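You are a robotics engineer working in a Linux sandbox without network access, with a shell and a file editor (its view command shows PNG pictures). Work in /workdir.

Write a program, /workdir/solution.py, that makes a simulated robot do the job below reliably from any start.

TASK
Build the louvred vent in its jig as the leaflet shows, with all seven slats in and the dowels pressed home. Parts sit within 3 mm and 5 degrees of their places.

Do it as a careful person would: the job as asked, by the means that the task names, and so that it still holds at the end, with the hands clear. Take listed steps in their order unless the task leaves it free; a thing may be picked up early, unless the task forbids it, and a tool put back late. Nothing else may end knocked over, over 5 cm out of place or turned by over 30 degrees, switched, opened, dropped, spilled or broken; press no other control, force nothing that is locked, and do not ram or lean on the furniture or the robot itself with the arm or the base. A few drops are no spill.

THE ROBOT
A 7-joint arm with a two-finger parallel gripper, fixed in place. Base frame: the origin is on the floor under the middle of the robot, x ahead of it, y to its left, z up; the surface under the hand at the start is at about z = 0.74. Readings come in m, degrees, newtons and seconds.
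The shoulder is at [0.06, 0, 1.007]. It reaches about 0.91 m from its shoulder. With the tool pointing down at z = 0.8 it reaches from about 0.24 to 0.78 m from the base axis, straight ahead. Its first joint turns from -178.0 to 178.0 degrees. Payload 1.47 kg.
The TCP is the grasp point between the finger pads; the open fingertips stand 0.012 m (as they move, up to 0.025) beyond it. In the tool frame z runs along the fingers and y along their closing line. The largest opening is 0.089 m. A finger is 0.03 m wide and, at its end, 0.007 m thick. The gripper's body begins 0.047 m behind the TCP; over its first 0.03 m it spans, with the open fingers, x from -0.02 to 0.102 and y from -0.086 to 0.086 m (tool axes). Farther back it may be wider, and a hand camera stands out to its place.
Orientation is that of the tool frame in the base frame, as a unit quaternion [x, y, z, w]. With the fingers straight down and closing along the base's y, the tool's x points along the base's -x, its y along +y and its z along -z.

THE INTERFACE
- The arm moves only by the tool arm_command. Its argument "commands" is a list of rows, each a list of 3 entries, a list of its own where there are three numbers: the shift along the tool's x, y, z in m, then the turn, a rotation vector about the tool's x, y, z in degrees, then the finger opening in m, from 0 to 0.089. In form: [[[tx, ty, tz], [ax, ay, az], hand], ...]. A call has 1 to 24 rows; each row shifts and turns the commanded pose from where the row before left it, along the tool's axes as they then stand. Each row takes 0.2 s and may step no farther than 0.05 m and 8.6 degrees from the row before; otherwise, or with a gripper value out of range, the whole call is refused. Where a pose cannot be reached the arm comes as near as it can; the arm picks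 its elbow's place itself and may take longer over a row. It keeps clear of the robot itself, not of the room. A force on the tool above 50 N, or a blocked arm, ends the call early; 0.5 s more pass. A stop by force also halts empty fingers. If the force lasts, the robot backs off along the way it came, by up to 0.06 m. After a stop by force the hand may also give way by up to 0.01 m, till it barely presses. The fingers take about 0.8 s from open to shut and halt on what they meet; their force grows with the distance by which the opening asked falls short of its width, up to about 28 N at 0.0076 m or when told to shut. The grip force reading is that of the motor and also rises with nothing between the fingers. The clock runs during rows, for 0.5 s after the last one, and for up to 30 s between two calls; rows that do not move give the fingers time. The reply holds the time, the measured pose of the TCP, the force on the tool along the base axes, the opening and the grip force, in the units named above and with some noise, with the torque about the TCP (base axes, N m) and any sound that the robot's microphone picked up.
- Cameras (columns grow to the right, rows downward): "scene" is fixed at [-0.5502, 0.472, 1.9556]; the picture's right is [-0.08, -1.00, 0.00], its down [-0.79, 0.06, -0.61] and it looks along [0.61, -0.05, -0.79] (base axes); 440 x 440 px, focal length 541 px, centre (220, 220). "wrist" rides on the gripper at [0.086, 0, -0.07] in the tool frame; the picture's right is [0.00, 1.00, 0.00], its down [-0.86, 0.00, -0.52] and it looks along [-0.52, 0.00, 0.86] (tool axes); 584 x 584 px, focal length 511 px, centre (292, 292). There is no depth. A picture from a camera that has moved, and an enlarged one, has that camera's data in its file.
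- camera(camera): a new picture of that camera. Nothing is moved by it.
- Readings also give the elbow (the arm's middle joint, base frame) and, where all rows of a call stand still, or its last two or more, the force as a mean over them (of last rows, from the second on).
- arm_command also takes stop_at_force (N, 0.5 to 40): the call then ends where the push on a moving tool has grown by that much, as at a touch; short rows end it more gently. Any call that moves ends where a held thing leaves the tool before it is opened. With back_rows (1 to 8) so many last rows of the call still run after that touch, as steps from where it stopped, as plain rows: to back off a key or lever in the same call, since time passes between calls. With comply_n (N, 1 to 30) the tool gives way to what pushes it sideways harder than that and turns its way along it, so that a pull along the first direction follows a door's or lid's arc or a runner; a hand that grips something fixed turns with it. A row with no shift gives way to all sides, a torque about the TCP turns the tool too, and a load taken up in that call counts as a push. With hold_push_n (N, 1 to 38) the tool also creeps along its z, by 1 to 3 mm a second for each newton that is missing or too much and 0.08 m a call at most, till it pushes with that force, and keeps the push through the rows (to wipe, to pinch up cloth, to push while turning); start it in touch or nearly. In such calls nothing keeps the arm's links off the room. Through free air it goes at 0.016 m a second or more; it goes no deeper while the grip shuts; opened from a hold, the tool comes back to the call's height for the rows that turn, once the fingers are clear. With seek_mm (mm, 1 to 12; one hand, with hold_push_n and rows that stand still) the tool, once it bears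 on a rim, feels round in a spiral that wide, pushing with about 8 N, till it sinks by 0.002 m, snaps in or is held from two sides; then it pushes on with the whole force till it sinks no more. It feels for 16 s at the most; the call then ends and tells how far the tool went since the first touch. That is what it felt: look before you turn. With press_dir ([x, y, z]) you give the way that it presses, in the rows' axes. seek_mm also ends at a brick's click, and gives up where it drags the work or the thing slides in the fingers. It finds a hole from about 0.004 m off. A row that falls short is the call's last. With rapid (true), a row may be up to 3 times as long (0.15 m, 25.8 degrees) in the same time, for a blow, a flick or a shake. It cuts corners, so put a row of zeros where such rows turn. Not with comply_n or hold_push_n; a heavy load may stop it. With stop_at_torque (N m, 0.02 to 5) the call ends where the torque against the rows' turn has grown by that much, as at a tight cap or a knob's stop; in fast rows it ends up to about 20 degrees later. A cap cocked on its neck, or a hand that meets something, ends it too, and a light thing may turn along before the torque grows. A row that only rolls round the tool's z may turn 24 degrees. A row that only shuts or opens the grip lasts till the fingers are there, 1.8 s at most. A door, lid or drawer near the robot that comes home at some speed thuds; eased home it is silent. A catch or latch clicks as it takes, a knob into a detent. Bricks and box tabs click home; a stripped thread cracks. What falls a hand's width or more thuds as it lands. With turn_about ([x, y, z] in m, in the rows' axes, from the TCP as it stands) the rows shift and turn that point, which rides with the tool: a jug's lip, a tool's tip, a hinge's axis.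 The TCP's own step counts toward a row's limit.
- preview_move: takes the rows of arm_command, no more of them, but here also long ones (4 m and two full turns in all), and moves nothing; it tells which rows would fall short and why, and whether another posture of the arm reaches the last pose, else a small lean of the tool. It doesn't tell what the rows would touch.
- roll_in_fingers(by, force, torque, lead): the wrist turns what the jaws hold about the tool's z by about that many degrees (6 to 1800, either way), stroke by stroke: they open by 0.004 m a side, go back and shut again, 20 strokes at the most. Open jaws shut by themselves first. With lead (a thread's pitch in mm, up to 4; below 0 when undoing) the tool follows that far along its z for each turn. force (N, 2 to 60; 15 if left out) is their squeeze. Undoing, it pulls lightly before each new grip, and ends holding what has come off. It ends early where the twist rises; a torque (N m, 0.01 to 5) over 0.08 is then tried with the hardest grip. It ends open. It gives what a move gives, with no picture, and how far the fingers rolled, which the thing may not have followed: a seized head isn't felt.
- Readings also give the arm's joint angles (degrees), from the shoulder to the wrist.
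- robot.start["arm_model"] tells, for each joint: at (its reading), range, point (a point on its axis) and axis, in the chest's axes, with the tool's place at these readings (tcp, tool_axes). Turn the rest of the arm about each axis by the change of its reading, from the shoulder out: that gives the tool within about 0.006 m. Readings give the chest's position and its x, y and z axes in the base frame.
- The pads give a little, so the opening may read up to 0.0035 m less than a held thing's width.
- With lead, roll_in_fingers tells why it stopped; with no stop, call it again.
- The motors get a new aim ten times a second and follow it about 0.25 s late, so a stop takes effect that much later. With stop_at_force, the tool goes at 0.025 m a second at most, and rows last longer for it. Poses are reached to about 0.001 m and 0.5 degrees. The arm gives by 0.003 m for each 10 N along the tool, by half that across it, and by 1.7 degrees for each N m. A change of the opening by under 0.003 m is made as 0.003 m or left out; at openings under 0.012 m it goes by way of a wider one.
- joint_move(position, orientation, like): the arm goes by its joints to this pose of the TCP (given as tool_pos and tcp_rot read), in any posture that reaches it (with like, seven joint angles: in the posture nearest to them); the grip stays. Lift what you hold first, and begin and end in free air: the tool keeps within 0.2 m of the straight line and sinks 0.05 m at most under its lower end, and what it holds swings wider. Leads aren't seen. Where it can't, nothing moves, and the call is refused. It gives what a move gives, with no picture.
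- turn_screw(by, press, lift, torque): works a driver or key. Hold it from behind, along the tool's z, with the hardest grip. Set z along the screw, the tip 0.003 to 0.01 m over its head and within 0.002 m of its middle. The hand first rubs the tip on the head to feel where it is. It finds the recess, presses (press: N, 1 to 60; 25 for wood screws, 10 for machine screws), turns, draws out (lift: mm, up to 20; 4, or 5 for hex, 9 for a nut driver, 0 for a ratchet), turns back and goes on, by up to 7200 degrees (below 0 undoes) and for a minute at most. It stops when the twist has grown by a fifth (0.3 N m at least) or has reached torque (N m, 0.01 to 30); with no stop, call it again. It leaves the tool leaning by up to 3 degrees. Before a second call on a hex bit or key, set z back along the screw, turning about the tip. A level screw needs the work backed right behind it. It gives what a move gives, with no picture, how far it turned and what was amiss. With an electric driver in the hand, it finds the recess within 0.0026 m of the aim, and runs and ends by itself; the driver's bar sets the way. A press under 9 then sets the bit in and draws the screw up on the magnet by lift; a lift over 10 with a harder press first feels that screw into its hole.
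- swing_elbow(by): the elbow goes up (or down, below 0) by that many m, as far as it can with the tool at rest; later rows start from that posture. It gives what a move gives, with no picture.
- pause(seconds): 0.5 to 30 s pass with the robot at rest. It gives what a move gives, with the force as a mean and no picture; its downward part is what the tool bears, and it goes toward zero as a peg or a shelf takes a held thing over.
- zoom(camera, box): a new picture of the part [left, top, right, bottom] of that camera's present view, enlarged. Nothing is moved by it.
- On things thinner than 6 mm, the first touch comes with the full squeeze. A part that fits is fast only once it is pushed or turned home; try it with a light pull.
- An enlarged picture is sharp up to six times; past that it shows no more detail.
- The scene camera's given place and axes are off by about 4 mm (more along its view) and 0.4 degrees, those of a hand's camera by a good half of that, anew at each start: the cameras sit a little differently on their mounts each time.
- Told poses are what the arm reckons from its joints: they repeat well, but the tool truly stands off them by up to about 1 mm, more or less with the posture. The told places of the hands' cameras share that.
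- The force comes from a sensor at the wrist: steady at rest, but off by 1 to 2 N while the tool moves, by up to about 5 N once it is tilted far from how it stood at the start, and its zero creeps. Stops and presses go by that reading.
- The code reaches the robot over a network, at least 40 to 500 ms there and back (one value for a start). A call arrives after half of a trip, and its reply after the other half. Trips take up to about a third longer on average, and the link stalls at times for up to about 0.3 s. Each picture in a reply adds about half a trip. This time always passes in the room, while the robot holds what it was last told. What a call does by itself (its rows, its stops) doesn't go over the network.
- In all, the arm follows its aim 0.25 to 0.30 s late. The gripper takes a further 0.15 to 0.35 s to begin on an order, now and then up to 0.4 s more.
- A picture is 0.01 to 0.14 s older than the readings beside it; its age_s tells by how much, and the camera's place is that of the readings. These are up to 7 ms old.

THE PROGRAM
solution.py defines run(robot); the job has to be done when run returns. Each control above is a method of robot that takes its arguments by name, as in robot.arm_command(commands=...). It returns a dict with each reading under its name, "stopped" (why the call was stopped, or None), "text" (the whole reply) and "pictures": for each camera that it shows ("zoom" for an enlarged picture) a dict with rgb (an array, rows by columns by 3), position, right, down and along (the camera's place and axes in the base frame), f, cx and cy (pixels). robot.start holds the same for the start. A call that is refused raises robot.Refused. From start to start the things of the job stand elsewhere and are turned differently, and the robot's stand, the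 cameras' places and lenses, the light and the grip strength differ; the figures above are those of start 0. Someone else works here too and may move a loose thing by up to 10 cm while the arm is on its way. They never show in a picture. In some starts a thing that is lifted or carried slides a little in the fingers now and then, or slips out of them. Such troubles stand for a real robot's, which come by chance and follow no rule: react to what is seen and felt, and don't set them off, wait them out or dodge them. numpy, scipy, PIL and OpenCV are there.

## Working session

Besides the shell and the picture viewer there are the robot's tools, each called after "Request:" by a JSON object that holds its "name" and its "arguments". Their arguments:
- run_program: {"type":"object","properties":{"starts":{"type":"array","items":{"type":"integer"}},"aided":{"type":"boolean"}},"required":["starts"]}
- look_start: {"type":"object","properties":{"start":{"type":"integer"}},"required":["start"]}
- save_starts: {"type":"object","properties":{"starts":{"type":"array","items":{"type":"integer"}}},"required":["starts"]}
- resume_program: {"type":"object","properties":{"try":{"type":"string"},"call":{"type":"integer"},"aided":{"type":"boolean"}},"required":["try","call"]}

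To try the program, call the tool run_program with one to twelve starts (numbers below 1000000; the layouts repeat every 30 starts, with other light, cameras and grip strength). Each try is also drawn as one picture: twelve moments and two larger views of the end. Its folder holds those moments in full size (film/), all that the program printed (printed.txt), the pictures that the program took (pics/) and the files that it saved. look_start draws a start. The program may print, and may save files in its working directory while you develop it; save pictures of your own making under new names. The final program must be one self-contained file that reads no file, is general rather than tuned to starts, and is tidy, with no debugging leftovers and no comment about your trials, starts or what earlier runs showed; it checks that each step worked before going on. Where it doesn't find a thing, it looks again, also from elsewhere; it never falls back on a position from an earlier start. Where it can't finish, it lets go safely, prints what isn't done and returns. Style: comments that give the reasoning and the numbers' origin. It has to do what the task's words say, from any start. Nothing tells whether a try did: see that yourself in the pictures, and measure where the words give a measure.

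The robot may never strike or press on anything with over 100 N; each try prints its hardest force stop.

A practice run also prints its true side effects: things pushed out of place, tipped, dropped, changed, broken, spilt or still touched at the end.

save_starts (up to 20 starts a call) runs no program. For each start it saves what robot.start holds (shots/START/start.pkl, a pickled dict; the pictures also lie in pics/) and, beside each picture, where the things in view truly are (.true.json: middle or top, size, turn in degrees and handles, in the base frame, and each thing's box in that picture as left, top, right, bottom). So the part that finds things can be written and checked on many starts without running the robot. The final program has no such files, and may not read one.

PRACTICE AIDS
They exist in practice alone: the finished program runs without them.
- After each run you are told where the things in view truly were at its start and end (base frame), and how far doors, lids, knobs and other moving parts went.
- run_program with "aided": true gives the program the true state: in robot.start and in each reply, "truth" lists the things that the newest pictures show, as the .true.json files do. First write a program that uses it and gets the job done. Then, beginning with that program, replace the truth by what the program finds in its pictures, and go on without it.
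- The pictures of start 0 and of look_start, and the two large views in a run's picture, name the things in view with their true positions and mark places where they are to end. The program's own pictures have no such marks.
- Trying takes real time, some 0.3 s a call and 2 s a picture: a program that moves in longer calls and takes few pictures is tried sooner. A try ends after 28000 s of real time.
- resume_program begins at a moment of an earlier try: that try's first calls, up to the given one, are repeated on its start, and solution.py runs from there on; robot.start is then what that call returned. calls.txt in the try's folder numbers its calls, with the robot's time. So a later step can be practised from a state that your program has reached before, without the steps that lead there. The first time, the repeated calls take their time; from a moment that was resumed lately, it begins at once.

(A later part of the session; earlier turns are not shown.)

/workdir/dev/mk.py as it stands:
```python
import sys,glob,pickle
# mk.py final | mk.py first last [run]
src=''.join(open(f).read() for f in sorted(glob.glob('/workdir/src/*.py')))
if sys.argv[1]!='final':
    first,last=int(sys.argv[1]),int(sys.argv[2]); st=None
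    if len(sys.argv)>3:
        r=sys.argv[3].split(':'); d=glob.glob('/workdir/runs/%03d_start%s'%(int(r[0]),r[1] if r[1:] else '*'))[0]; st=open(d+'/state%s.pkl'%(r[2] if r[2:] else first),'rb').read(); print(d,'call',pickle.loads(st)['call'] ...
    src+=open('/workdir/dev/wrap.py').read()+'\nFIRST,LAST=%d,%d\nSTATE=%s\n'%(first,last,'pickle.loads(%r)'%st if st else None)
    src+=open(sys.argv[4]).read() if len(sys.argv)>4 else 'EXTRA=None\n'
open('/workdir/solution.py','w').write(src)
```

View /workdir/runs/059_start27/film.png

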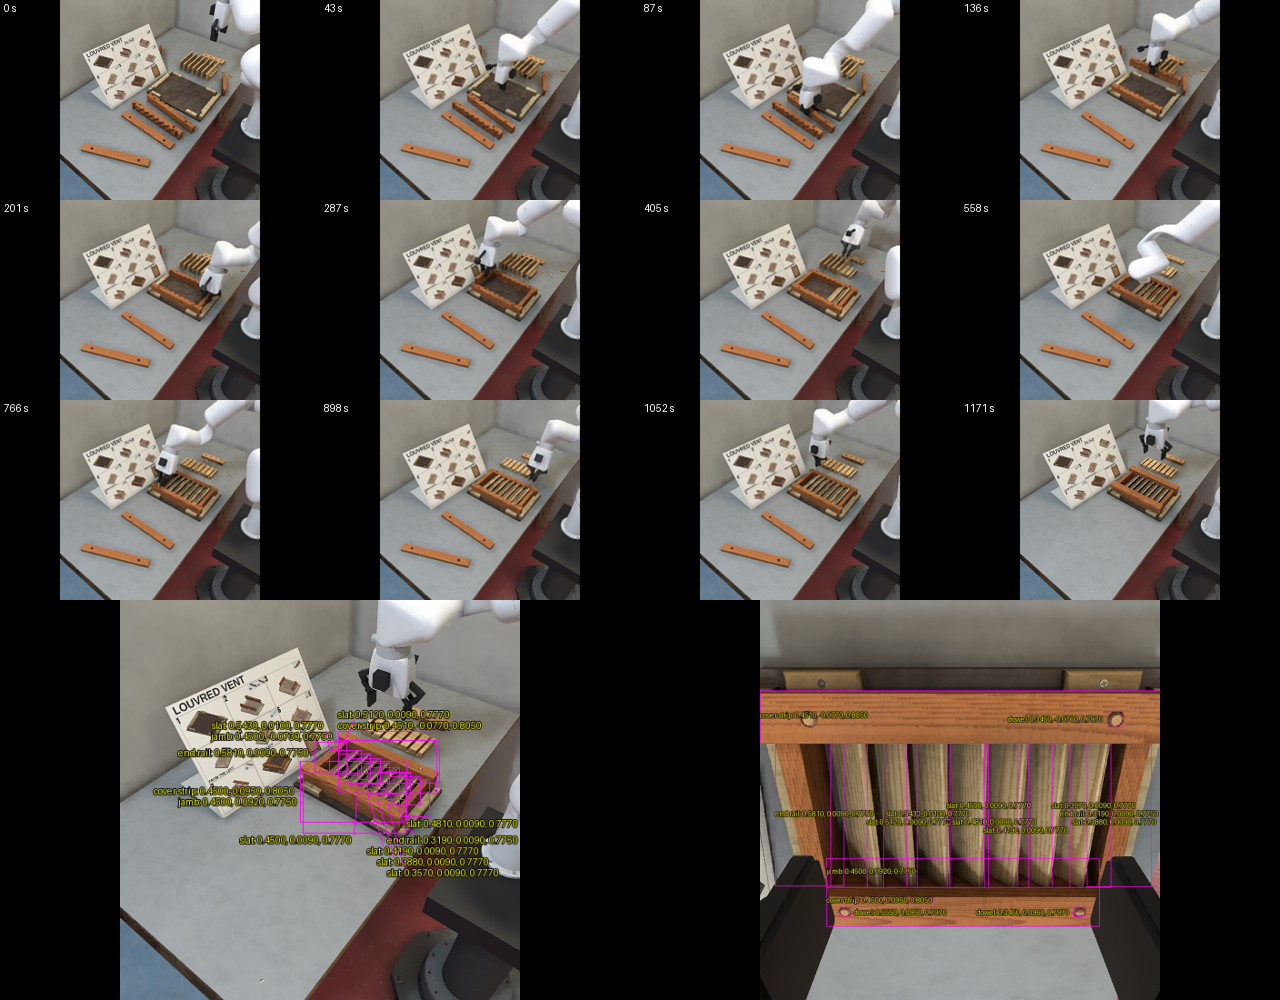

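```bash
cd /workdir; cat runs/059_start22/printed.txt | tail -5; cat runs/059_start27/printed.txt | tail -5; grep -n "picked\|Setback\|FAIL\|STOCK\|stage\|TEXT" runs/059_start27/log.txt | cut -c1-220 | head -70
```

```text
END call 620 t 1266.2 real 1726
END call 569 t 1170.3 real 1643
21:STOCK [('cover strip', 474, 501, 747, 22), ('cover strip', 457, 318, 747, 178), ('left jamb', 425, 178, 763, -8), ('end rail', 306, -181, 763, 115), ('right jamb', 453, 253, 763, -3), ('end rail', 780, -200, 763, 118)
27:  picked left jamb grip [  0.     0.    19.94 180.     0.     0.  ] cost 0.0 w 0.0241
50:  picked right jamb grip [  0.     0.    19.94 180.     0.     0.  ] cost 0.0 w 0.0241
73:  picked end rail grip [ -1.67   0.    23.15 178.46   0.    23.49] cost 0.0 w 0.0179
100:  picked end rail grip [ -0.    -0.    24.12   0.   180.     0.  ] cost 3.75 w 0.0179
106:  stage axis 2 onward True 348
113:  picked end rail grip [ -1.67   0.    23.15 178.46   0.    23.49] cost 0.0 w 0.0179
137:  picked slat grip [ -9.26   0.    34.35 163.14   0.    76.07] cost 1.0 w 0.0068
159:  picked slat grip [ -9.26   0.    34.35 163.14   0.    76.07] cost 1.0 w 0.0068
181:  picked slat grip [ -5.65   0.    36.55 169.14   0.    61.56] cost 0.8 w 0.0072
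203:  picked slat grip [ -5.65   0.    36.55 169.14   0.    61.56] cost 0.8 w 0.0072
227:  picked slat grip [ -5.65   0.    36.55 169.14   0.    61.56] cost 0.8 w 0.0068
251:  picked slat grip [ -4.6    0.    37.32 171.67   0.    54.13] cost 0.7 w 0.0072
273:  picked slat grip [ -2.59   0.    38.28 176.39   0.    35.89] cost 0.46 w 0.0072
296:  picked dowel grip [  18.71   -0.     22.31   -0.   -125.     -0.  ] cost 0.5 w 0.01
320:  picked dowel grip [  20.98   -0.     21.19   -0.   -120.     -0.  ] cost 0.0 w 0.01
343:  picked dowel grip [ -0.   -0.   20.6   0.  180.    0. ] cost 0.0 w 0.01
347:  stage axis 2 onward True 142
353:  picked dowel grip [  20.98   -0.     21.19   -0.   -120.     -0.  ] cost 0.0 w 0.01
375:  picked dowel grip [ 20.   -0.   20.6   0.  180.    0. ] cost 1.2 w 0.01
379:  stage axis 2 onward True 142
385:  picked dowel grip [  20.98   -0.     21.19   -0.   -120.     -0.  ] cost 0.0 w 0.01
406:  picked cover strip grip [-40.    0.   19.8   0.  180.    0. ] cost 0.8 w 0.0341
429:  picked cover strip grip [ 40.    0.   19.8 180.    0.    0. ] cost 0.8 w 0.0341
```

```bash
cd /workdir && python dev/mk.py final && cp solution.py solution_60.py && rm -rf src_bak60 && cp -r src src_bak60 && awk 'length>120' solution.py | wc -l; wc -l solution.py; python -m pyflakes solution.py 2>&1 | head; cat src/a_head.py src/b_arm.py
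```

```text
0
2252 solution.py
python3.13: No module named pyflakes
"""Build the louvred vent: two jambs, two end rails, seven slats, four dowels, two cover strips.

Poses are 4 x 4 matrices in the base frame, lengths are metres and angles degrees.
The jig's frame has its origin in the middle of the plate's top, x along the jambs and away
from the robot, y to the left and z up.
"""
import contextlib
import copy
import functools
import itertools
import re

import cv2
import numpy as np
import scipy.fft
from scipy.ndimage import gaussian_filter1d, maximum_filter1d
from scipy.spatial import ConvexHull
from scipy.spatial.transform import Rotation

MM = 0.001
UP = np.array([0, 0, 1.0])


class Trouble(Exception):
    """A step did not work; the caller may look again and retry."""


class NoWay(Trouble):
    """No clear way leads to a pose."""


# ---------------------------------------------------------------------------- poses

def pose(rot=None, pos=(0, 0, 0)):
    T = np.eye(4)
    if rot is not None:
        T[:3, :3] = rot
    T[:3, 3] = pos
    return T


def shift(x=0.0, y=0.0, z=0.0):
    return pose(pos=(x, y, z))


def turn(axis, degrees):
    return pose(Rotation.from_euler(axis, degrees, degrees=True).as_matrix())


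def nudge(v):
    """A pose from a shift (m) and a rotation vector (rad)."""
    return pose(Rotation.from_rotvec(v[3:]).as_matrix(), v[:3])


def inv(T):
    return pose(T[:3, :3].T, -T[:3, :3].T @ T[:3, 3])


def apply(T, points):
    return np.asarray(points) @ T[:3, :3].T + T[:3, 3]


def rotvec(T):
    return Rotation.from_matrix(T[:3, :3]).as_rotvec()


def apart(A, B):
    """Distance and angle between two poses."""
    D = inv(A) @ B
    return np.linalg.norm(D[:3, 3]), np.degrees(np.linalg.norm(rotvec(D)))


def between(A, B, s):
    """The pose a fraction s of the way from A to B."""
    rot = A[:3, :3] @ Rotation.from_rotvec(s * rotvec(inv(A) @ B)).as_matrix()
    return pose(rot, A[:3, 3] + s * (B[:3, 3] - A[:3, 3]))


def flat(x, y, z, heading):
    return shift(x, y, z) @ turn('z', heading)


def heading(v):
    return np.degrees(np.arctan2(v[1], v[0]))


def wrap(degrees):
    return (degrees + 180) % 360 - 180


def raised(T, by):
    return shift(z=by) @ T


def box(x, y, z):
    """A box from its three spans, as (pose, half sizes)."""
    spans = np.array([x, y, z], float)
    return pose(pos=spans.mean(1)), np.abs(spans[:, 1] - spans[:, 0]) / 2


def placed(T, boxes):
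    return [(T @ B, half) for B, half in boxes]


CORNERS = np.array(list(itertools.product((-1, 1), repeat=3)), float)


def box_outline(boxes, spacing):
    """Points along the twelve edges of each box."""
    points = []
    for B, half in boxes:
        for axis in range(3):
            along = np.linspace(-1, 1, 2 + int(2 * half[axis] / spacing))
            for corner in CORNERS[CORNERS[:, axis] > 0]:
                line = np.tile(corner, (len(along), 1))
                line[:, axis] = along
                points.append(apply(B, line * half))
    return np.vstack(points)


def gap(points, boxes):
    """Least distance from the points to the boxes, below zero inside one."""
    middle = points.mean(0)
    reach = np.linalg.norm(points - middle, axis=1).max()
    least = 0.05
    for B, half in boxes:
        if np.linalg.norm(np.maximum(np.abs((middle - B[:3, 3]) @ B[:3, :3]) - half, 0)) - reach > max(least, 0):
            continue
        out = np.abs((points - B[:3, 3]) @ B[:3, :3]) - half
        least = min(least, (np.linalg.norm(np.maximum(out, 0), axis=1) + np.minimum(out.max(1), 0)).min())
    return least


def first_hit(eye, rays, boxes):
    """How far along each ray, in its own lengths, it first meets a box; infinite if it meets none."""
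    first = np.full(len(rays), np.inf)
    for B, half in boxes:
        origin, along = (eye - B[:3, 3]) @ B[:3, :3], rays @ B[:3, :3]
        along[np.abs(along) < 1e-9] = 1e-9
        a, b = (-half - origin) / along, (half - origin) / along
        enter, leave = np.minimum(a, b).max(1), np.maximum(a, b).min(1)
        first = np.where((enter < leave) & (leave > 0), np.minimum(first, enter), first)
    return first


# ---------------------------------------------------------------------------- the hand and the arm

OPEN = 0.089
PAD = 0.015            # half the width of a pad
DOWN = turn('x', 180)  # fingers down, the camera on the +x side
STRAIGHT = 23          # joint 4 with the arm stretched
CAMERA_TILT = 31.15    # the wrist camera looks this far from the fingers' direction
WRIST_CAMERA = shift(0.0856, 0, -0.0696) @ turn('y', -CAMERA_TILT) @ turn('z', 90)


def tip(opening):
    """How far the fingertips stand beyond the TCP; the linkage swings them along an arc."""
    return np.interp(opening, [0, 0.02, 0.045, 0.07, OPEN], [0.0244, 0.0252, 0.0236, 0.0185, 0.0124])


def finger_boxes(opening):
    """Pads, their backing and the linkage in the tool frame, as measured on the hand's outline."""
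    t, w = tip(opening), opening / 2
    elbow_y = np.interp(opening, [0, 0.02, 0.045, OPEN], [0.051, 0.061, 0.071, 0.086])
    elbow_z = np.interp(opening, [0, 0.02, 0.045, OPEN], [-0.036, -0.041, -0.049, -0.066])
    boxes = []
    for side in (-1, 1):
        boxes += [box((-PAD, PAD), (side * w, side * (w + 0.007)), (t - 0.040, t)),
                  box((-0.008, 0.008), (side * (w + 0.007), side * (w + 0.0135)), (t - 0.050, t - 0.008)),
                  box((-0.014, 0.014), (side * (w + 0.004), side * (w + 0.016)), (t - 0.066, t - 0.038))]
        a, b = np.array([0, side * (w + 0.014), t - 0.047]), np.array([0, side * elbow_y, elbow_z])
        slope = np.degrees(np.arctan2(b[2] - a[2], b[1] - a[1]))
        boxes.append((shift(*(a + b) / 2) @ turn('x', slope) @ shift(z=-side * 0.006),
                      np.array([0.007, np.linalg.norm(b - a) / 2, 0.007])))
    return boxes


BODY_BOXES = [box((-0.028, 0.028), (-0.052, 0.052), (-0.080, -0.047)),
              box((-0.036, 0.036), (-0.052, 0.052), (-0.150, -0.080)),
              box((-0.058, -0.034), (-0.017, 0.017), (-0.120, -0.080)),   # the cable's plug
              box((0.071, 0.108), (-0.014, 0.014), (-0.100, -0.063)),     # the camera
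              box((-0.045, 0.045), (-0.045, 0.045), (-0.290, -0.150))]    # the last wrist link
BODY_POINTS = box_outline(BODY_BOXES, 0.008)


class Hand:
    """The hand at one opening, with what it holds, as boxes and as points on their edges."""

    def __init__(self, opening, load=()):
        fingers = finger_boxes(opening)
        self.loaded, self.boxes = bool(load), fingers + BODY_BOXES + list(load)
        self.points = np.vstack([box_outline(fingers + list(load), 0.005), BODY_POINTS])

    def lowest(self, T):
        return (self.points @ T[2, :3]).min() + T[2, 3]


bare_hand = functools.cache(Hand)


class Kinematics:
    """The arm's model from robot.start, used to choose poses that it reaches in an easy posture."""

    def __init__(self, start):
        model, chest = start['arm_model'], np.array(start['chest position'])
        self.zero = np.array(model['at'])
        self.low, self.high = np.array(model['range']).T + [[5], [-5]]
        self.points = np.array(model['point']) + chest
        self.axes = np.array(model['axis']) / np.linalg.norm(model['axis'], axis=1)[:, None]
        self.tool = pose(Rotation.from_matrix(np.array(model['tool_axes']).T).as_matrix(), model['tcp'] + chest)
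        self.shoulder = self.points[1]

    def forward(self, q):
        """The tool's pose, and a point on and the direction of each joint's axis."""
        turns = Rotation.from_rotvec(self.axes * np.radians(q - self.zero)[:, None]).as_matrix()
        R, t = np.eye(3), np.zeros(3)
        points, axes = np.empty((7, 3)), np.empty((7, 3))
        for i in range(7):
            points[i], axes[i] = R @ self.points[i] + t, R @ self.axes[i]
            R = R @ turns[i]
            t = points[i] - R @ self.points[i]
        return pose(R, t) @ self.tool, points, axes

    def bearing(self, point):
        return heading(point - self.shoulder)

    def radius(self, point):
        return np.linalg.norm((point - self.shoulder)[:2])

    def solve_from(self, T, q, bend=15):
        """Damped Newton steps with joint 3 held, since it only swings the elbow.

        The elbow has to stay bent by `bend`; 15 degrees leave 6 mm of reach for the model's error.
        """
        q, free = np.array(q, float), [0, 1, 3, 4, 5, 6]
        for _ in range(30):
            now, points, axes = self.forward(q)
            error = np.r_[T[:3, 3] - now[:3, 3], 0.3 * rotvec(T @ inv(now))]
            if np.linalg.norm(error) < 0.3 * MM:
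                return q if q[3] > STRAIGHT + bend else None
            J = np.vstack([np.cross(axes, now[:3, 3] - points).T, 0.3 * axes.T])[:, free]
            step = np.degrees(np.linalg.solve(J.T @ J + 2e-4 * np.eye(6), J.T @ error))
            q[free] += step * min(1, 25 / np.abs(step).max())
            q = np.clip(q, self.low, self.high)
        return None

    def solve(self, T, strict=True):
        """Joint angles that reach T with the elbow up and, if strict, the wrist bent inward; or None."""
        behind = apply(T, (0, 0, -0.247))  # where the last joint's axis passes the wrist
        span = np.linalg.norm(behind - self.shoulder)
        if strict and (not 0.17 < span < 0.72 or self.radius(behind) < 0.13):
            return None
        arm = [self.bearing(behind), np.interp(span, (0.2, 0.45, 0.7), (-30, 5, 65)), 0,
               np.interp(span, (0.2, 0.45, 0.7), (170, 125, 30))]
        wrist = self.forward(np.r_[arm, 0, 0, 0])[0][:3, :3].T @ T[:3, :3]
        q5, q6, q7 = heading(-wrist[:, 2]), np.degrees(np.arccos(wrist[2, 2])), -heading(wrist[2])
        for roll in (q7, -np.sign(q7) * 165)[:1 + (abs(q7) > 150)]:
            q = self.solve_from(T, np.clip(arm + [q5, q6, roll], self.low, self.high), 15 if strict else 5)
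            if q is not None and (not strict or q[3] < 175 and q[5] > 12 and abs(q[4]) < 120):
                return q
        return None

    @staticmethod
    def strain(q):
        """Zero for an easy posture, about one where the arm is nearly stretched or folded, or a joint near its end.

        Turned by more than about 105 degrees, the arm comes near the robot's body.
        """
        return (np.maximum([(abs(q[0]) - 100) / 7, (60 - q[3]) / 20, (q[3] - 155) / 15, (abs(q[4]) - 80) / 40,
                            (30 - q[5]) / 20, (abs(q[6]) - 155) / 15], 0) ** 2).sum()

    def link_points(self, q):
        """The centre line of the forearm and wrist; these links are about 0.05 m in radius."""
        points = self.forward(q)[1]
        return np.vstack([np.linspace(points[3], points[4], 8), np.linspace(points[4], points[6], 4)])


class Arm:
    """Sends rows. They are relative to the commanded pose, so that pose is kept here as `aim`."""

    def __init__(self, robot):
        self.robot = robot
        self.reply = robot.start
        self.kinematics = Kinematics(robot.start)
        self.aim = self.measured
        self.aim_is_exact = False
        self.opening = OPEN

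    @property
    def measured(self):
        return pose(Rotation.from_quat(self.reply['tcp_rot']).as_matrix(), self.reply['tool_pos'])

    @property
    def joints(self):
        return np.array(self.reply['joint angles'])

    def follow(self, poses, step=0.03, degrees=7.0, rest=0, **options):
        """Go through the poses in straight lines; returns the reason of a stop, or None."""
        path = [self.aim]
        for T in poses:
            start = path[-1]
            distance, angle = apart(start, T)
            count = int(max(1, np.ceil(distance / step - 1e-6), np.ceil(angle / degrees - 1e-6)))
            path += [between(start, T, (i + 1) / count) for i in range(count)]
        path += [path[-1]] * rest
        for first in range(0, len(path) - 1, 24):
            part = path[first:first + 25]
            steps = [inv(A) @ B for A, B in zip(part, part[1:])]
            rows = [[D[:3, 3].tolist(), np.degrees(rotvec(D)).tolist(), float(self.opening)] for D in steps]
            self.reply = self.robot.arm_command(commands=rows, **options)
            self.aim = part[-1]
            if self.reply['stopped']:
                self.aim = self.stopped_at(part)
                self.aim_is_exact = False
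                if 'left the tool' in self.reply['stopped']:
                    raise Trouble('the part slipped out of the fingers')
                return self.reply['stopped']
            if 'out of reach' in self.reply['text']:
                self.aim, self.aim_is_exact = self.measured, False
                raise Trouble('a pose is out of reach')
        return None

    def stopped_at(self, path):
        """After a stop at a touch the commanded pose lies on the row's line, abreast of the tool."""
        row = re.search(r'row (\d+)', self.reply['stopped'])
        if not row or "row's line" not in self.reply['stopped']:
            return self.measured
        A, B = path[int(row.group(1)) - 1], path[int(row.group(1))]
        line = B[:3, 3] - A[:3, 3]
        if np.linalg.norm(line) < 1e-6:
            return B
        along = (self.measured[:3, 3] - A[:3, 3]) @ line / (line @ line)
        return pose(B[:3, :3], A[:3, 3] + along * line)

    def move(self, *poses, **options):
        """A move through free air, which has to arrive."""
        stopped = self.follow(poses, **options)
        if stopped:
            raise Trouble('a move was stopped: ' + stopped)
        # At rest the tool stands within about 1 mm and 0.7 degrees; after a wide swing it needs time to get there.
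        before = None
        for limit in (1.1, 1.2, 1.3, 1.6, 2.5, 4):
            goal, now = self.aim, self.measured
            distance, angle = apart(now, goal)
            if distance < limit * MM and angle < 0.7 * limit:
                return
            if before is not None and apart(before, now)[0] < 0.5 * MM:
                self.aim, self.aim_is_exact = now, False   # it rests, so `aim` has drifted from the robot's own
            before = now
            if self.follow([goal], stop_at_force=8):
                break
        self.aim, self.aim_is_exact = self.measured, False
        raise Trouble('a pose was not reached')

    def set_fingers(self, opening):
        self.opening = opening
        self.follow([self.aim], rest=2)
        return self.reply['width']

    def take_posture(self, q):
        """In free air: take that posture by the joints, which also makes `aim` exact again."""
        if self.aim_is_exact and np.abs(self.joints - q).max() < 3:
            return
        try:
            self.reply = self.robot.joint_move(position=self.aim[:3, 3].tolist(), like=q.tolist(),
                                               orientation=Rotation.from_matrix(self.aim[:3, :3]).as_quat().tolist())
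        except self.robot.Refused:
            return
        self.aim_is_exact = not self.reply['stopped']
        if self.reply['stopped']:
            self.aim = self.measured
            raise Trouble('a change of posture was stopped')
```

```bash
cd /workdir && cat src/f_plan.py
```

```text
# ---------------------------------------------------------------------------- planning

SPARE = 0.010        # the fingers come in this much wider than a part
LET_GO = 0.006       # and open by this much to let go of it
ROOM = 0.0015        # the least gap between the hand and anything else


class Room:
    """What the hand has to keep clear of: things and walls as boxes, and the bench under them."""

    def __init__(self, things, walls, level):
        self.boxes, self.walls, self.level = things + walls, walls, level
        self.points = box_outline(things, 0.006)

    def gap(self, T, hand):
        corners = apply(inv(T), self.points)
        corners = corners[((corners > hand.points.min(0) - 0.02) & (corners < hand.points.max(0) + 0.02)).all(1)]
        return min(gap(apply(T, hand.points), self.boxes), gap(corners, hand.boxes) if len(corners) else 1)

    def clear(self, T, hand):
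        """The gap for work at T. The bench's height is known best, and a wall has to leave room to open and turn."""
        if hand.lowest(T) < self.level or gap(apply(T, BODY_POINTS), self.walls) < 0.04:
            return -1
        return self.gap(T, hand)


@functools.cache
def close_edges(kind, roll):
    """A kind's edges for close pictures from the side that this roll turns up, in that side's frame."""
    return moved(turn('x', -roll), balanced(kind.outline, 4)) if roll else kind.close


class Grip:
    """A way to hold a thing, with the pads' lowest corner `depth` under its top.

    The hand is turned by `yaw` against the thing; at 0 the fingers close along its y and the camera is
    on its +x side. The pads lie `offset` from its middle toward the camera's side. `lean` tips the fingers
    that way, which lifts the camera. With a `roll` about its length, another of its faces counts as its top.
    With a `cant` the hand comes in tipped about that length, and the closing pads tip the thing with it.
    `cost` ranks the grips of one kind.
    """

    def __init__(self, kind, cost, offset, lean, depth, yaw, roll, cant):
        self.cost, self.lean, self.face, self.edges = cost, lean, turn('x', roll), close_edges(kind, roll)
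        self.way = self.face[:3, 2]
        self.half = half = np.abs(kind.half @ self.face[:3, :3])
        self.width = np.ptp(kind.outline[:, 0] @ (self.face @ turn('z', yaw))[:3, 1])
        self.loose = max(self.width + LET_GO, 0.0125)   # narrower openings go by way of a wider one
        a = np.radians(lean)
        tips = shift(offset + PAD * np.cos(a) * np.clip(lean / 45, -1, 1), 0, half[2] - depth + PAD * abs(np.sin(a)))
        self.tool = self.face @ turn('z', yaw) @ tips @ DOWN @ turn('y', lean) @ shift(z=-tip(self.width))
        self.pivot = apply(turn('z', yaw), (offset, 0, half[2] - depth / 2))   # in the face's frame
        hinge = self.face @ shift(*self.pivot)
        self.tipped = hinge @ turn('x', cant) @ inv(hinge)
        self.entry = self.tipped @ self.tool   # the hand's pose against the thing as it lies
        self.wide = self.width + SPARE + depth * np.tan(np.radians(abs(cant)))


def grips(kind, choices, yaws=(0, 180), rolls=(0,), cants=(0,)):
    """choices are (cost, offset, lean, depth) in mm and degrees; those that bring the palm too near are left out."""
    every = [Grip(kind, cost + abs(cant) / 4, offset * MM, lean, depth * MM, yaw, roll, cant)
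             for cost, offset, lean, depth in choices for yaw in yaws for roll in rolls for cant in cants]
    return [grip for grip in every if gap(apply(grip.tool, BODY_POINTS), [(np.eye(4), kind.half)]) > 0]


def carrying(kind, offsets, depths, rolls=(0,), cants=(0,)):
    """Grips that only have to carry a thing; the best is upright, deep and over the middle."""
    return grips(kind, [(abs(offset) / max(offsets) + abs(lean) / 30 + i / 2, offset, lean, depth)
                        for offset in sorted({*offsets, *(-offset for offset in offsets)})
                        for i, depth in enumerate(depths) for lean in (0, 15, -15, 30, -30, 45, 60)],
                 rolls=rolls, cants=cants)


# A jamb or a rail that stands far off and crosswise takes a cant: each 10 degrees of it add about 45 mm of reach.
# A dowel close by the jig, or far off and lying crosswise, can only be taken by its ends. At the very limit of reach
# the hand has few headings left and takes them askew: the dowel then either holds by friction or turns to suit it.
CANTS = (15, -15, 28, -28)
JAMB_GRIPS = {kind: carrying(kind, (0, 30, 60, 90), (28, 18)) for kind in JAMBS.values()}
CARRYING_GRIPS = {
    **{kind: JAMB_GRIPS[kind] + carrying(kind, (0, 60), (24,), cants=CANTS) for kind in JAMBS.values()},
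    RAIL: carrying(RAIL, (0, 20, 40, 58), (28, 14)) + carrying(RAIL, (0, 40), (24,), cants=CANTS),
    SLAT: carrying(SLAT, (0, 25, 50), (18,)),
    DOWEL: (carrying(DOWEL, (0, 9), (9.2, 8.2)) + grips(DOWEL, [(1.2, offset, 0, 9.2) for offset in (20, -20)])
            + grips(DOWEL, [(0.8, 0, 0, 9.2), (1.1, 11, 0, 9.2), (1.1, -11, 0, 9.2), (1.4, 2, 20, 9.2),
                            (1.4, -2, -20, 9.2), (1.8, 0, 33, 9.2), (2.3, 0, 45, 9.2), (2.8, 2, 60, 9.2),
                            (3, 0, 0, 8.2)], yaws=(90, 270))
            + [grip for skew in (-15, 15, -30, 30, -45, 45) for grip in grips(
                DOWEL, [(5 + abs(skew) / 15, 0, lean, 9.2) for lean in (40, 53, 62)], yaws=(90 + skew, 270 + skew))]),
    STRIP: carrying(STRIP, (0, 40, 80), (11.5,)),
}

# For parts that have fallen over. The shallower grips stay above the jig's plate or a strip close by.
FALLEN_GRIPS = {
    **{kind: carrying(kind, (0, 30, 70), (20, 8.5), (90, 270)) + carrying(kind, (0, 30, 70), (28, 18), (180,))
       for kind in JAMBS.values()},
    RAIL: carrying(RAIL, (0, 25, 55), (15, 8), (90, 270)),
    SLAT: (carrying(SLAT, (0, 25, 50, 70), (11, 6.2, 5.3), (90, 270))
           + carrying(SLAT, (0, 25, 50, 70), (12, 7), (0, 180))),
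    DOWEL: [],
    STRIP: carrying(STRIP, (0, 40, 80), (28, 18), (90, 270)),
}

# A strip too far off for any grip is raked in: the open fingers lean over it and come down behind it.
RAKES = grips(STRIP, [(lean / 30, 41, lean, 10.5) for lean in (25, 35, 45, 55)], yaws=(90, 270))

# Grips for building in. The camera sees about 80 mm ahead of the pads, so rails, slats and strips
# are held such that an end or a hole is in view. A lying dowel is taken by one end with the hand
# leaning 60 degrees, which leaves it leaning 30 degrees the other way once the dowel stands up.
FITTING_GRIPS = {
    **JAMB_GRIPS,
    RAIL: grips(RAIL, [(cost + i / 2, offset, lean, depth) for i, depth in enumerate((28, 20)) for cost, offset, lean
                       in ((0, 0, 15), (0.4, 15, 0), (0.6, 0, 30), (1.2, 35, -12), (1.5, -10, 45))]),
    SLAT: grips(SLAT, [(lean / 50 + abs(aside) / 20, max(0, 12 - lean) + aside, lean, 13 + lean / 10)
                       for lean in (0, 15, 23, 30, 35, 40, 50, 60) for aside in (0, 15, -15)[:2 + (lean > 20)]]),
    DOWEL: grips(DOWEL, [(abs(lean - 60) / 10, -7, lean, 9.2) for lean in (60, 55, 63)]),
    STRIP: grips(STRIP, [(abs(offset) / 50 + lean / 50, offset, lean, 11.5) for offset, lean in
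                         ((40, 0), (65, 0), (90, 0), (22, 15), (45, 15), (8, 30), (35, 30))]),
}


# Ways into the guides, in mm: a shift toward the end on the camera's side, a shift across, and how far that end and
# the other are past the guides' rim. A jamb or a slat has 1 mm of play or less, so one end goes in first with room
# to spare and then guides the other. A slat meets its groove's lower wall 7.7 mm before the sharp lip of the upper
# one, so it passes the first on the far side and then leans on it to pass the lip.
JAMB_ENTRY = [(-3, 0, -4, -12), (-3, 0, 5, -3), (1, 0, 5, -3), (1, 0, 5, 5), (0, 0, 7, 7)]
SLAT_ENTRY = [(-4, -1, -4, -10), (-4, -1, 4, -2), (0.8, -1, 4, -2), (0.8, -1, 4, 4), (0, 1, 4, 4), (0, 1, 11.5, 11.5)]
PLAIN_ENTRY = [(0, 0, -4, -4), (0, 0, 7, 7)]
# After a miss the part is aimed anew: higher, as it may have slid down in the fingers, and then off to each side by
# a little more than its play (mm along, across, up).
AIMS = [(0, 0, 0), (0, 0, 2), (1.5, 0, 0), (-1.5, 0, 0), (0, 1.4, 1), (0, -1.4, 0), (3, 0, 0), (-3, 0, 0)]
# A dowel's chamfer finds its hole from 1.9 mm off (mm toward the camera, and aside).
DOWEL_AIMS = [(0, 0), (-2.4, 0), (2.4, 0), (0, 2.2), (0, -2.2), (-4.6, 0), (4.6, 0)]
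SLOT_AIMS = [0, 2.2, -2.2, 4.4, -4.4, 6.6, -6.6]   # and so does a slat's with a slot of its block


class Seat:
    """Where a part belongs. It goes in along the frame's -z and first meets its guides `travel` before home.

    `lies` are its possible poses in that frame. The hand takes it in at least to `least` before
    home, and at most to `most`, with a push of no more than `push`. From `tight` before home on it may sit fast.
    """

    def __init__(self, name, kind, frame, lies, travel, entry=PLAIN_ENTRY, least=0.0, most=0.0, push=14, tight=0.0):
        self.name, self.kind, self.frame, self.lies = name, kind, frame, lies
        self.travel, self.entry, self.least, self.most, self.push, self.tight = travel, entry, least, most, push, tight

    def stations(self, ahead, up):
        """The entry, begun `up` mm higher, as moves in the seat's frame.

        ahead is 1 if the camera is on the frame's +x side, else -1.
        """
        half, entry = self.kind.half, np.array(self.entry, float)
        entry[:-1, 2:] -= up
        return [shift(ahead * along, across, self.travel - (lead + trail) / 2 - half[2])
                @ turn('y', np.degrees(ahead * (lead - trail) / (2 * half[0]))) @ shift(z=half[2])
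                for along, across, lead, trail in entry * MM]

    def foot(self, T):
        """The level, along the way in, of the foremost corner of a part at T."""
        return apply(inv(self.frame) @ T, CORNERS * self.kind.half)[:, 2].min()

    def backed(self, T, by):
        return shift(*self.frame[:3, 2] * by) @ T

    def error(self, T):
        """How far a part at T is from home: along the way in, across it, and in degrees."""
        offset = apply(inv(self.frame), T[:3, 3])
        if self.kind is DOWEL:
            angle = np.degrees(np.arccos(min(1, abs(T[:3, 0] @ self.frame[:3, 2]))))
        else:
            angle = min(apart(self.frame @ self.lies[0] @ twin, T)[1] for twin in self.kind.twins)
        return offset[2], np.linalg.norm(offset[:2]), angle

    def guides(self, T):
        """Whether a part at T is in so far that it can be left to itself or pressed home."""
        along, across, angle = self.error(T)
        return along < self.least + 0.003 and across < 0.004 and angle < (12 if self.kind is DOWEL else 2.5)


class Planner:
    def __init__(self, kinematics):
        self.kinematics = kinematics

    def posture(self, T, room):
        """Joint angles for T with the forearm clear of the room, or None."""
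        q = self.kinematics.solve(T)
        if q is None or gap(self.kinematics.link_points(q), room.boxes) < 0.05:
            return None
        return q

    def stand(self, T, way, room, hand):
        """The cost of having the hand at T, which it leaves along `way`, and the posture there."""
        q = self.posture(T, room)
        if q is None or self.kinematics.solve_from(raised(T, 0.03), q) is None:
            return np.inf, None
        least = min(room.clear(shift(*by * way) @ T, hand) for by in (0, 0.01, 0.025))
        if least < ROOM:
            return np.inf, None
        return self.kinematics.strain(q) + max(0, 0.006 - least) / 0.004, q

    def lookout(self, T, way, room):
        """A pose 65 mm from T along `way` for the open hand, a little aside where reach or room ask for it; or None."""
        inward = self.kinematics.bearing(T[:3, 3]) + 180
        for by, aside in [(0, 0), *itertools.product((0.02, 0.04), (0, 45, -45, 90, -90, 180))]:
            over = shift(*by * turn('z', inward + aside)[:3, 0] + 0.065 * way) @ T
            if self.posture(over, room) is not None and room.gap(over, bare_hand(OPEN)) > 0.012:
                return over
        return None

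    def release(self, seat, T, room, grip, least=ROOM):
        """How far before home the hand has to let go, T being its pose with the part at home."""
        for short in np.arange(seat.most, seat.least + 1e-6, 1.5 * MM):
            if room.clear(seat.backed(T, short), bare_hand(grip.loose)) >= least:
                return short
        return None

    def takes(self, thing, choices, room):
        """(cost, grip, posture) for each grip that the hand can take on the thing, by the grips' rank."""
        for grip in sorted(choices, key=lambda grip: grip.cost):
            T, way = thing.pose @ grip.entry, thing.pose[:3, :3] @ grip.way
            if T[2, 2] < -0.3:   # fingers that point farther up would take the wrist down to the bench
                cost, q = self.stand(T, way, room, bare_hand(grip.wide + 2 * thing.play))
                if q is not None and self.lookout(T, way, room) is not None:
                    yield grip.cost + cost, grip, q

    def transfer(self, takes, seat, room):
        """The best (cost, grip, lie) to bring a thing to the seat, or None."""
        best, best_cost = None, np.inf
        for take_cost, grip, start in takes:
            if grip.cost >= best_cost:
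                break
            for lie in seat.lies:
                T = seat.frame @ lie @ grip.tool
                q = self.posture(seat.backed(T, seat.least), room) if take_cost < best_cost and T[2, 2] < -0.3 else None
                if q is None:
                    continue
                cost = take_cost + self.kinematics.strain(q) + abs(q[6] - start[6]) / 400
                rim = seat.backed(T, seat.travel)
                if cost >= best_cost or self.kinematics.solve_from(seat.backed(rim, 0.02), q) is None:
                    continue
                cost += 2 * (self.kinematics.solve_from(raised(rim, 0.04), q) is None)   # it has to come in low
                short = self.release(seat, T, room, grip)
                if short is not None and cost + (short - seat.most) / 0.006 < best_cost:
                    best_cost = cost + (short - seat.most) / 0.006
                    best = best_cost, grip, lie
        return best

    def shifted(self, T, q, by, bend=15):
        """T shifted by that vector, or by as much of it as the joints allow, and the posture there."""
        for part in (1, 0.75, 0.5, 0.25)[:4 * by.any()]:
            solved = self.kinematics.solve_from(shift(*part * by) @ T, q, bend)
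            if solved is not None:
                return shift(*part * by) @ T, solved
        return T, q

    def leg(self, start, goal, room, hand, height):
        """From over start to over goal in an even sweep of the joints, at the lowest clear level `height` or more up.

        start and goal are (pose, posture). Returns the poses on the way, or None.
        """
        kinematics = self.kinematics
        ends = [(kinematics.bearing(T[:3, 3]), kinematics.radius(T[:3, 3])) for T, _ in (start, goal)]
        for level in room.level + height + np.array([0, 0.015, 0.03, 0.05, 0.08, 0.12, 0.17, 0.22, 0.27]):
            def lifted(T, q):
                return self.shifted(T, q, UP * max(0, level - hand.lowest(T)))

            (A, qa), (B, qb) = lifted(*start), lifted(*goal)
            count = int(max(np.abs(qb - qa).max() / 6.5, apart(A, B)[0] / 0.035, apart(A, B)[1] / 7.5)) + 1
            sweep = []
            for q, (bearing, radius) in zip(np.linspace(qa, qb, count + 1)[1:-1], np.linspace(*ends, count + 1)[1:]):
                T = kinematics.forward(q)[0]
                if hand.loaded:   # a turning wrist would swing the load out over the bench's edge, so keep it on an arc
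                    on_arc = apply(flat(*kinematics.shoulder[:2], T[2, 3], bearing), (radius, 0, 0))
                    T, q = self.shifted(T, q, on_arc - T[:3, 3])
                T, q = lifted(T, q)
                if (room.gap(T, hand) < 0.012 or hand.lowest(T) < room.level + 0.03
                        or gap(kinematics.link_points(q), room.boxes) < 0.045):
                    break
                sweep.append(T)
            else:
                if count == 1 or min(room.gap(T, hand) for T in (A, B)) > 0.008:
                    # The arm lags its aim and would cut the corners without a still row at each.
                    return [A, A, *sweep, B, B]
        return None

    def swing(self, start, goal, room, hand):
        """Postures that lead from start to goal at one pose; or just start, if that is near enough or there is no way.

        Between two postures the hand strays from its pose, by some centimetres for a wide swing of the elbow.
        So the steps are short enough for it to keep half of its room and, near the work, its height.
        """
        kinematics = self.kinematics
        T = kinematics.forward(start)[0]
        least, lowest = room.gap(T, hand) / 2, min(hand.lowest(T) - 0.003, room.level + 0.15)

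        def clear(a, b):
            for q in np.linspace(a, b, int(np.abs(b - a).max() / 4) + 3):
                strayed = kinematics.forward(q)[0]
                if (room.gap(strayed, hand) < least or hand.lowest(strayed) < lowest
                        or gap(kinematics.link_points(q), room.boxes) < 0.045):
                    return False
            return True

        for count in (1, 2, 4, 8) * int(np.abs(goal - start).max() > 12):
            steps = [kinematics.solve_from(T, q, bend=0) for q in np.linspace(start, goal, count + 1)[1:]]
            if all(q is not None for q in steps) and all(clear(a, b) for a, b in zip([start] + steps, steps)):
                return steps
        return [start]

    def drawn_in(self, T):
        """The hand at T's bearing and at an easy reach, fingers down, as (pose, posture)."""
        shoulder = self.kinematics.shoulder
        T = flat(*shoulder[:2], max(T[2, 3], shoulder[2] - 0.1), self.kinematics.bearing(T[:3, 3])) @ shift(0.4) @ DOWN
        return T, self.kinematics.solve(T)

    def route(self, start, goal, room, hand, height):
        """Poses from start to goal, both (pose, posture), or None. To pass the leaflet the hand may be drawn in."""
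        for vias in ([], [start], [goal], [start, goal]):
            stops = [start] + [self.drawn_in(T) for T, _ in vias] + [goal]
            if all(q is not None for _, q in stops):
                legs = [self.leg(a, b, room, hand, height) for a, b in zip(stops, stops[1:])]
                if all(legs):
                    return sum(legs, []) + [goal[0]]
        return None
```

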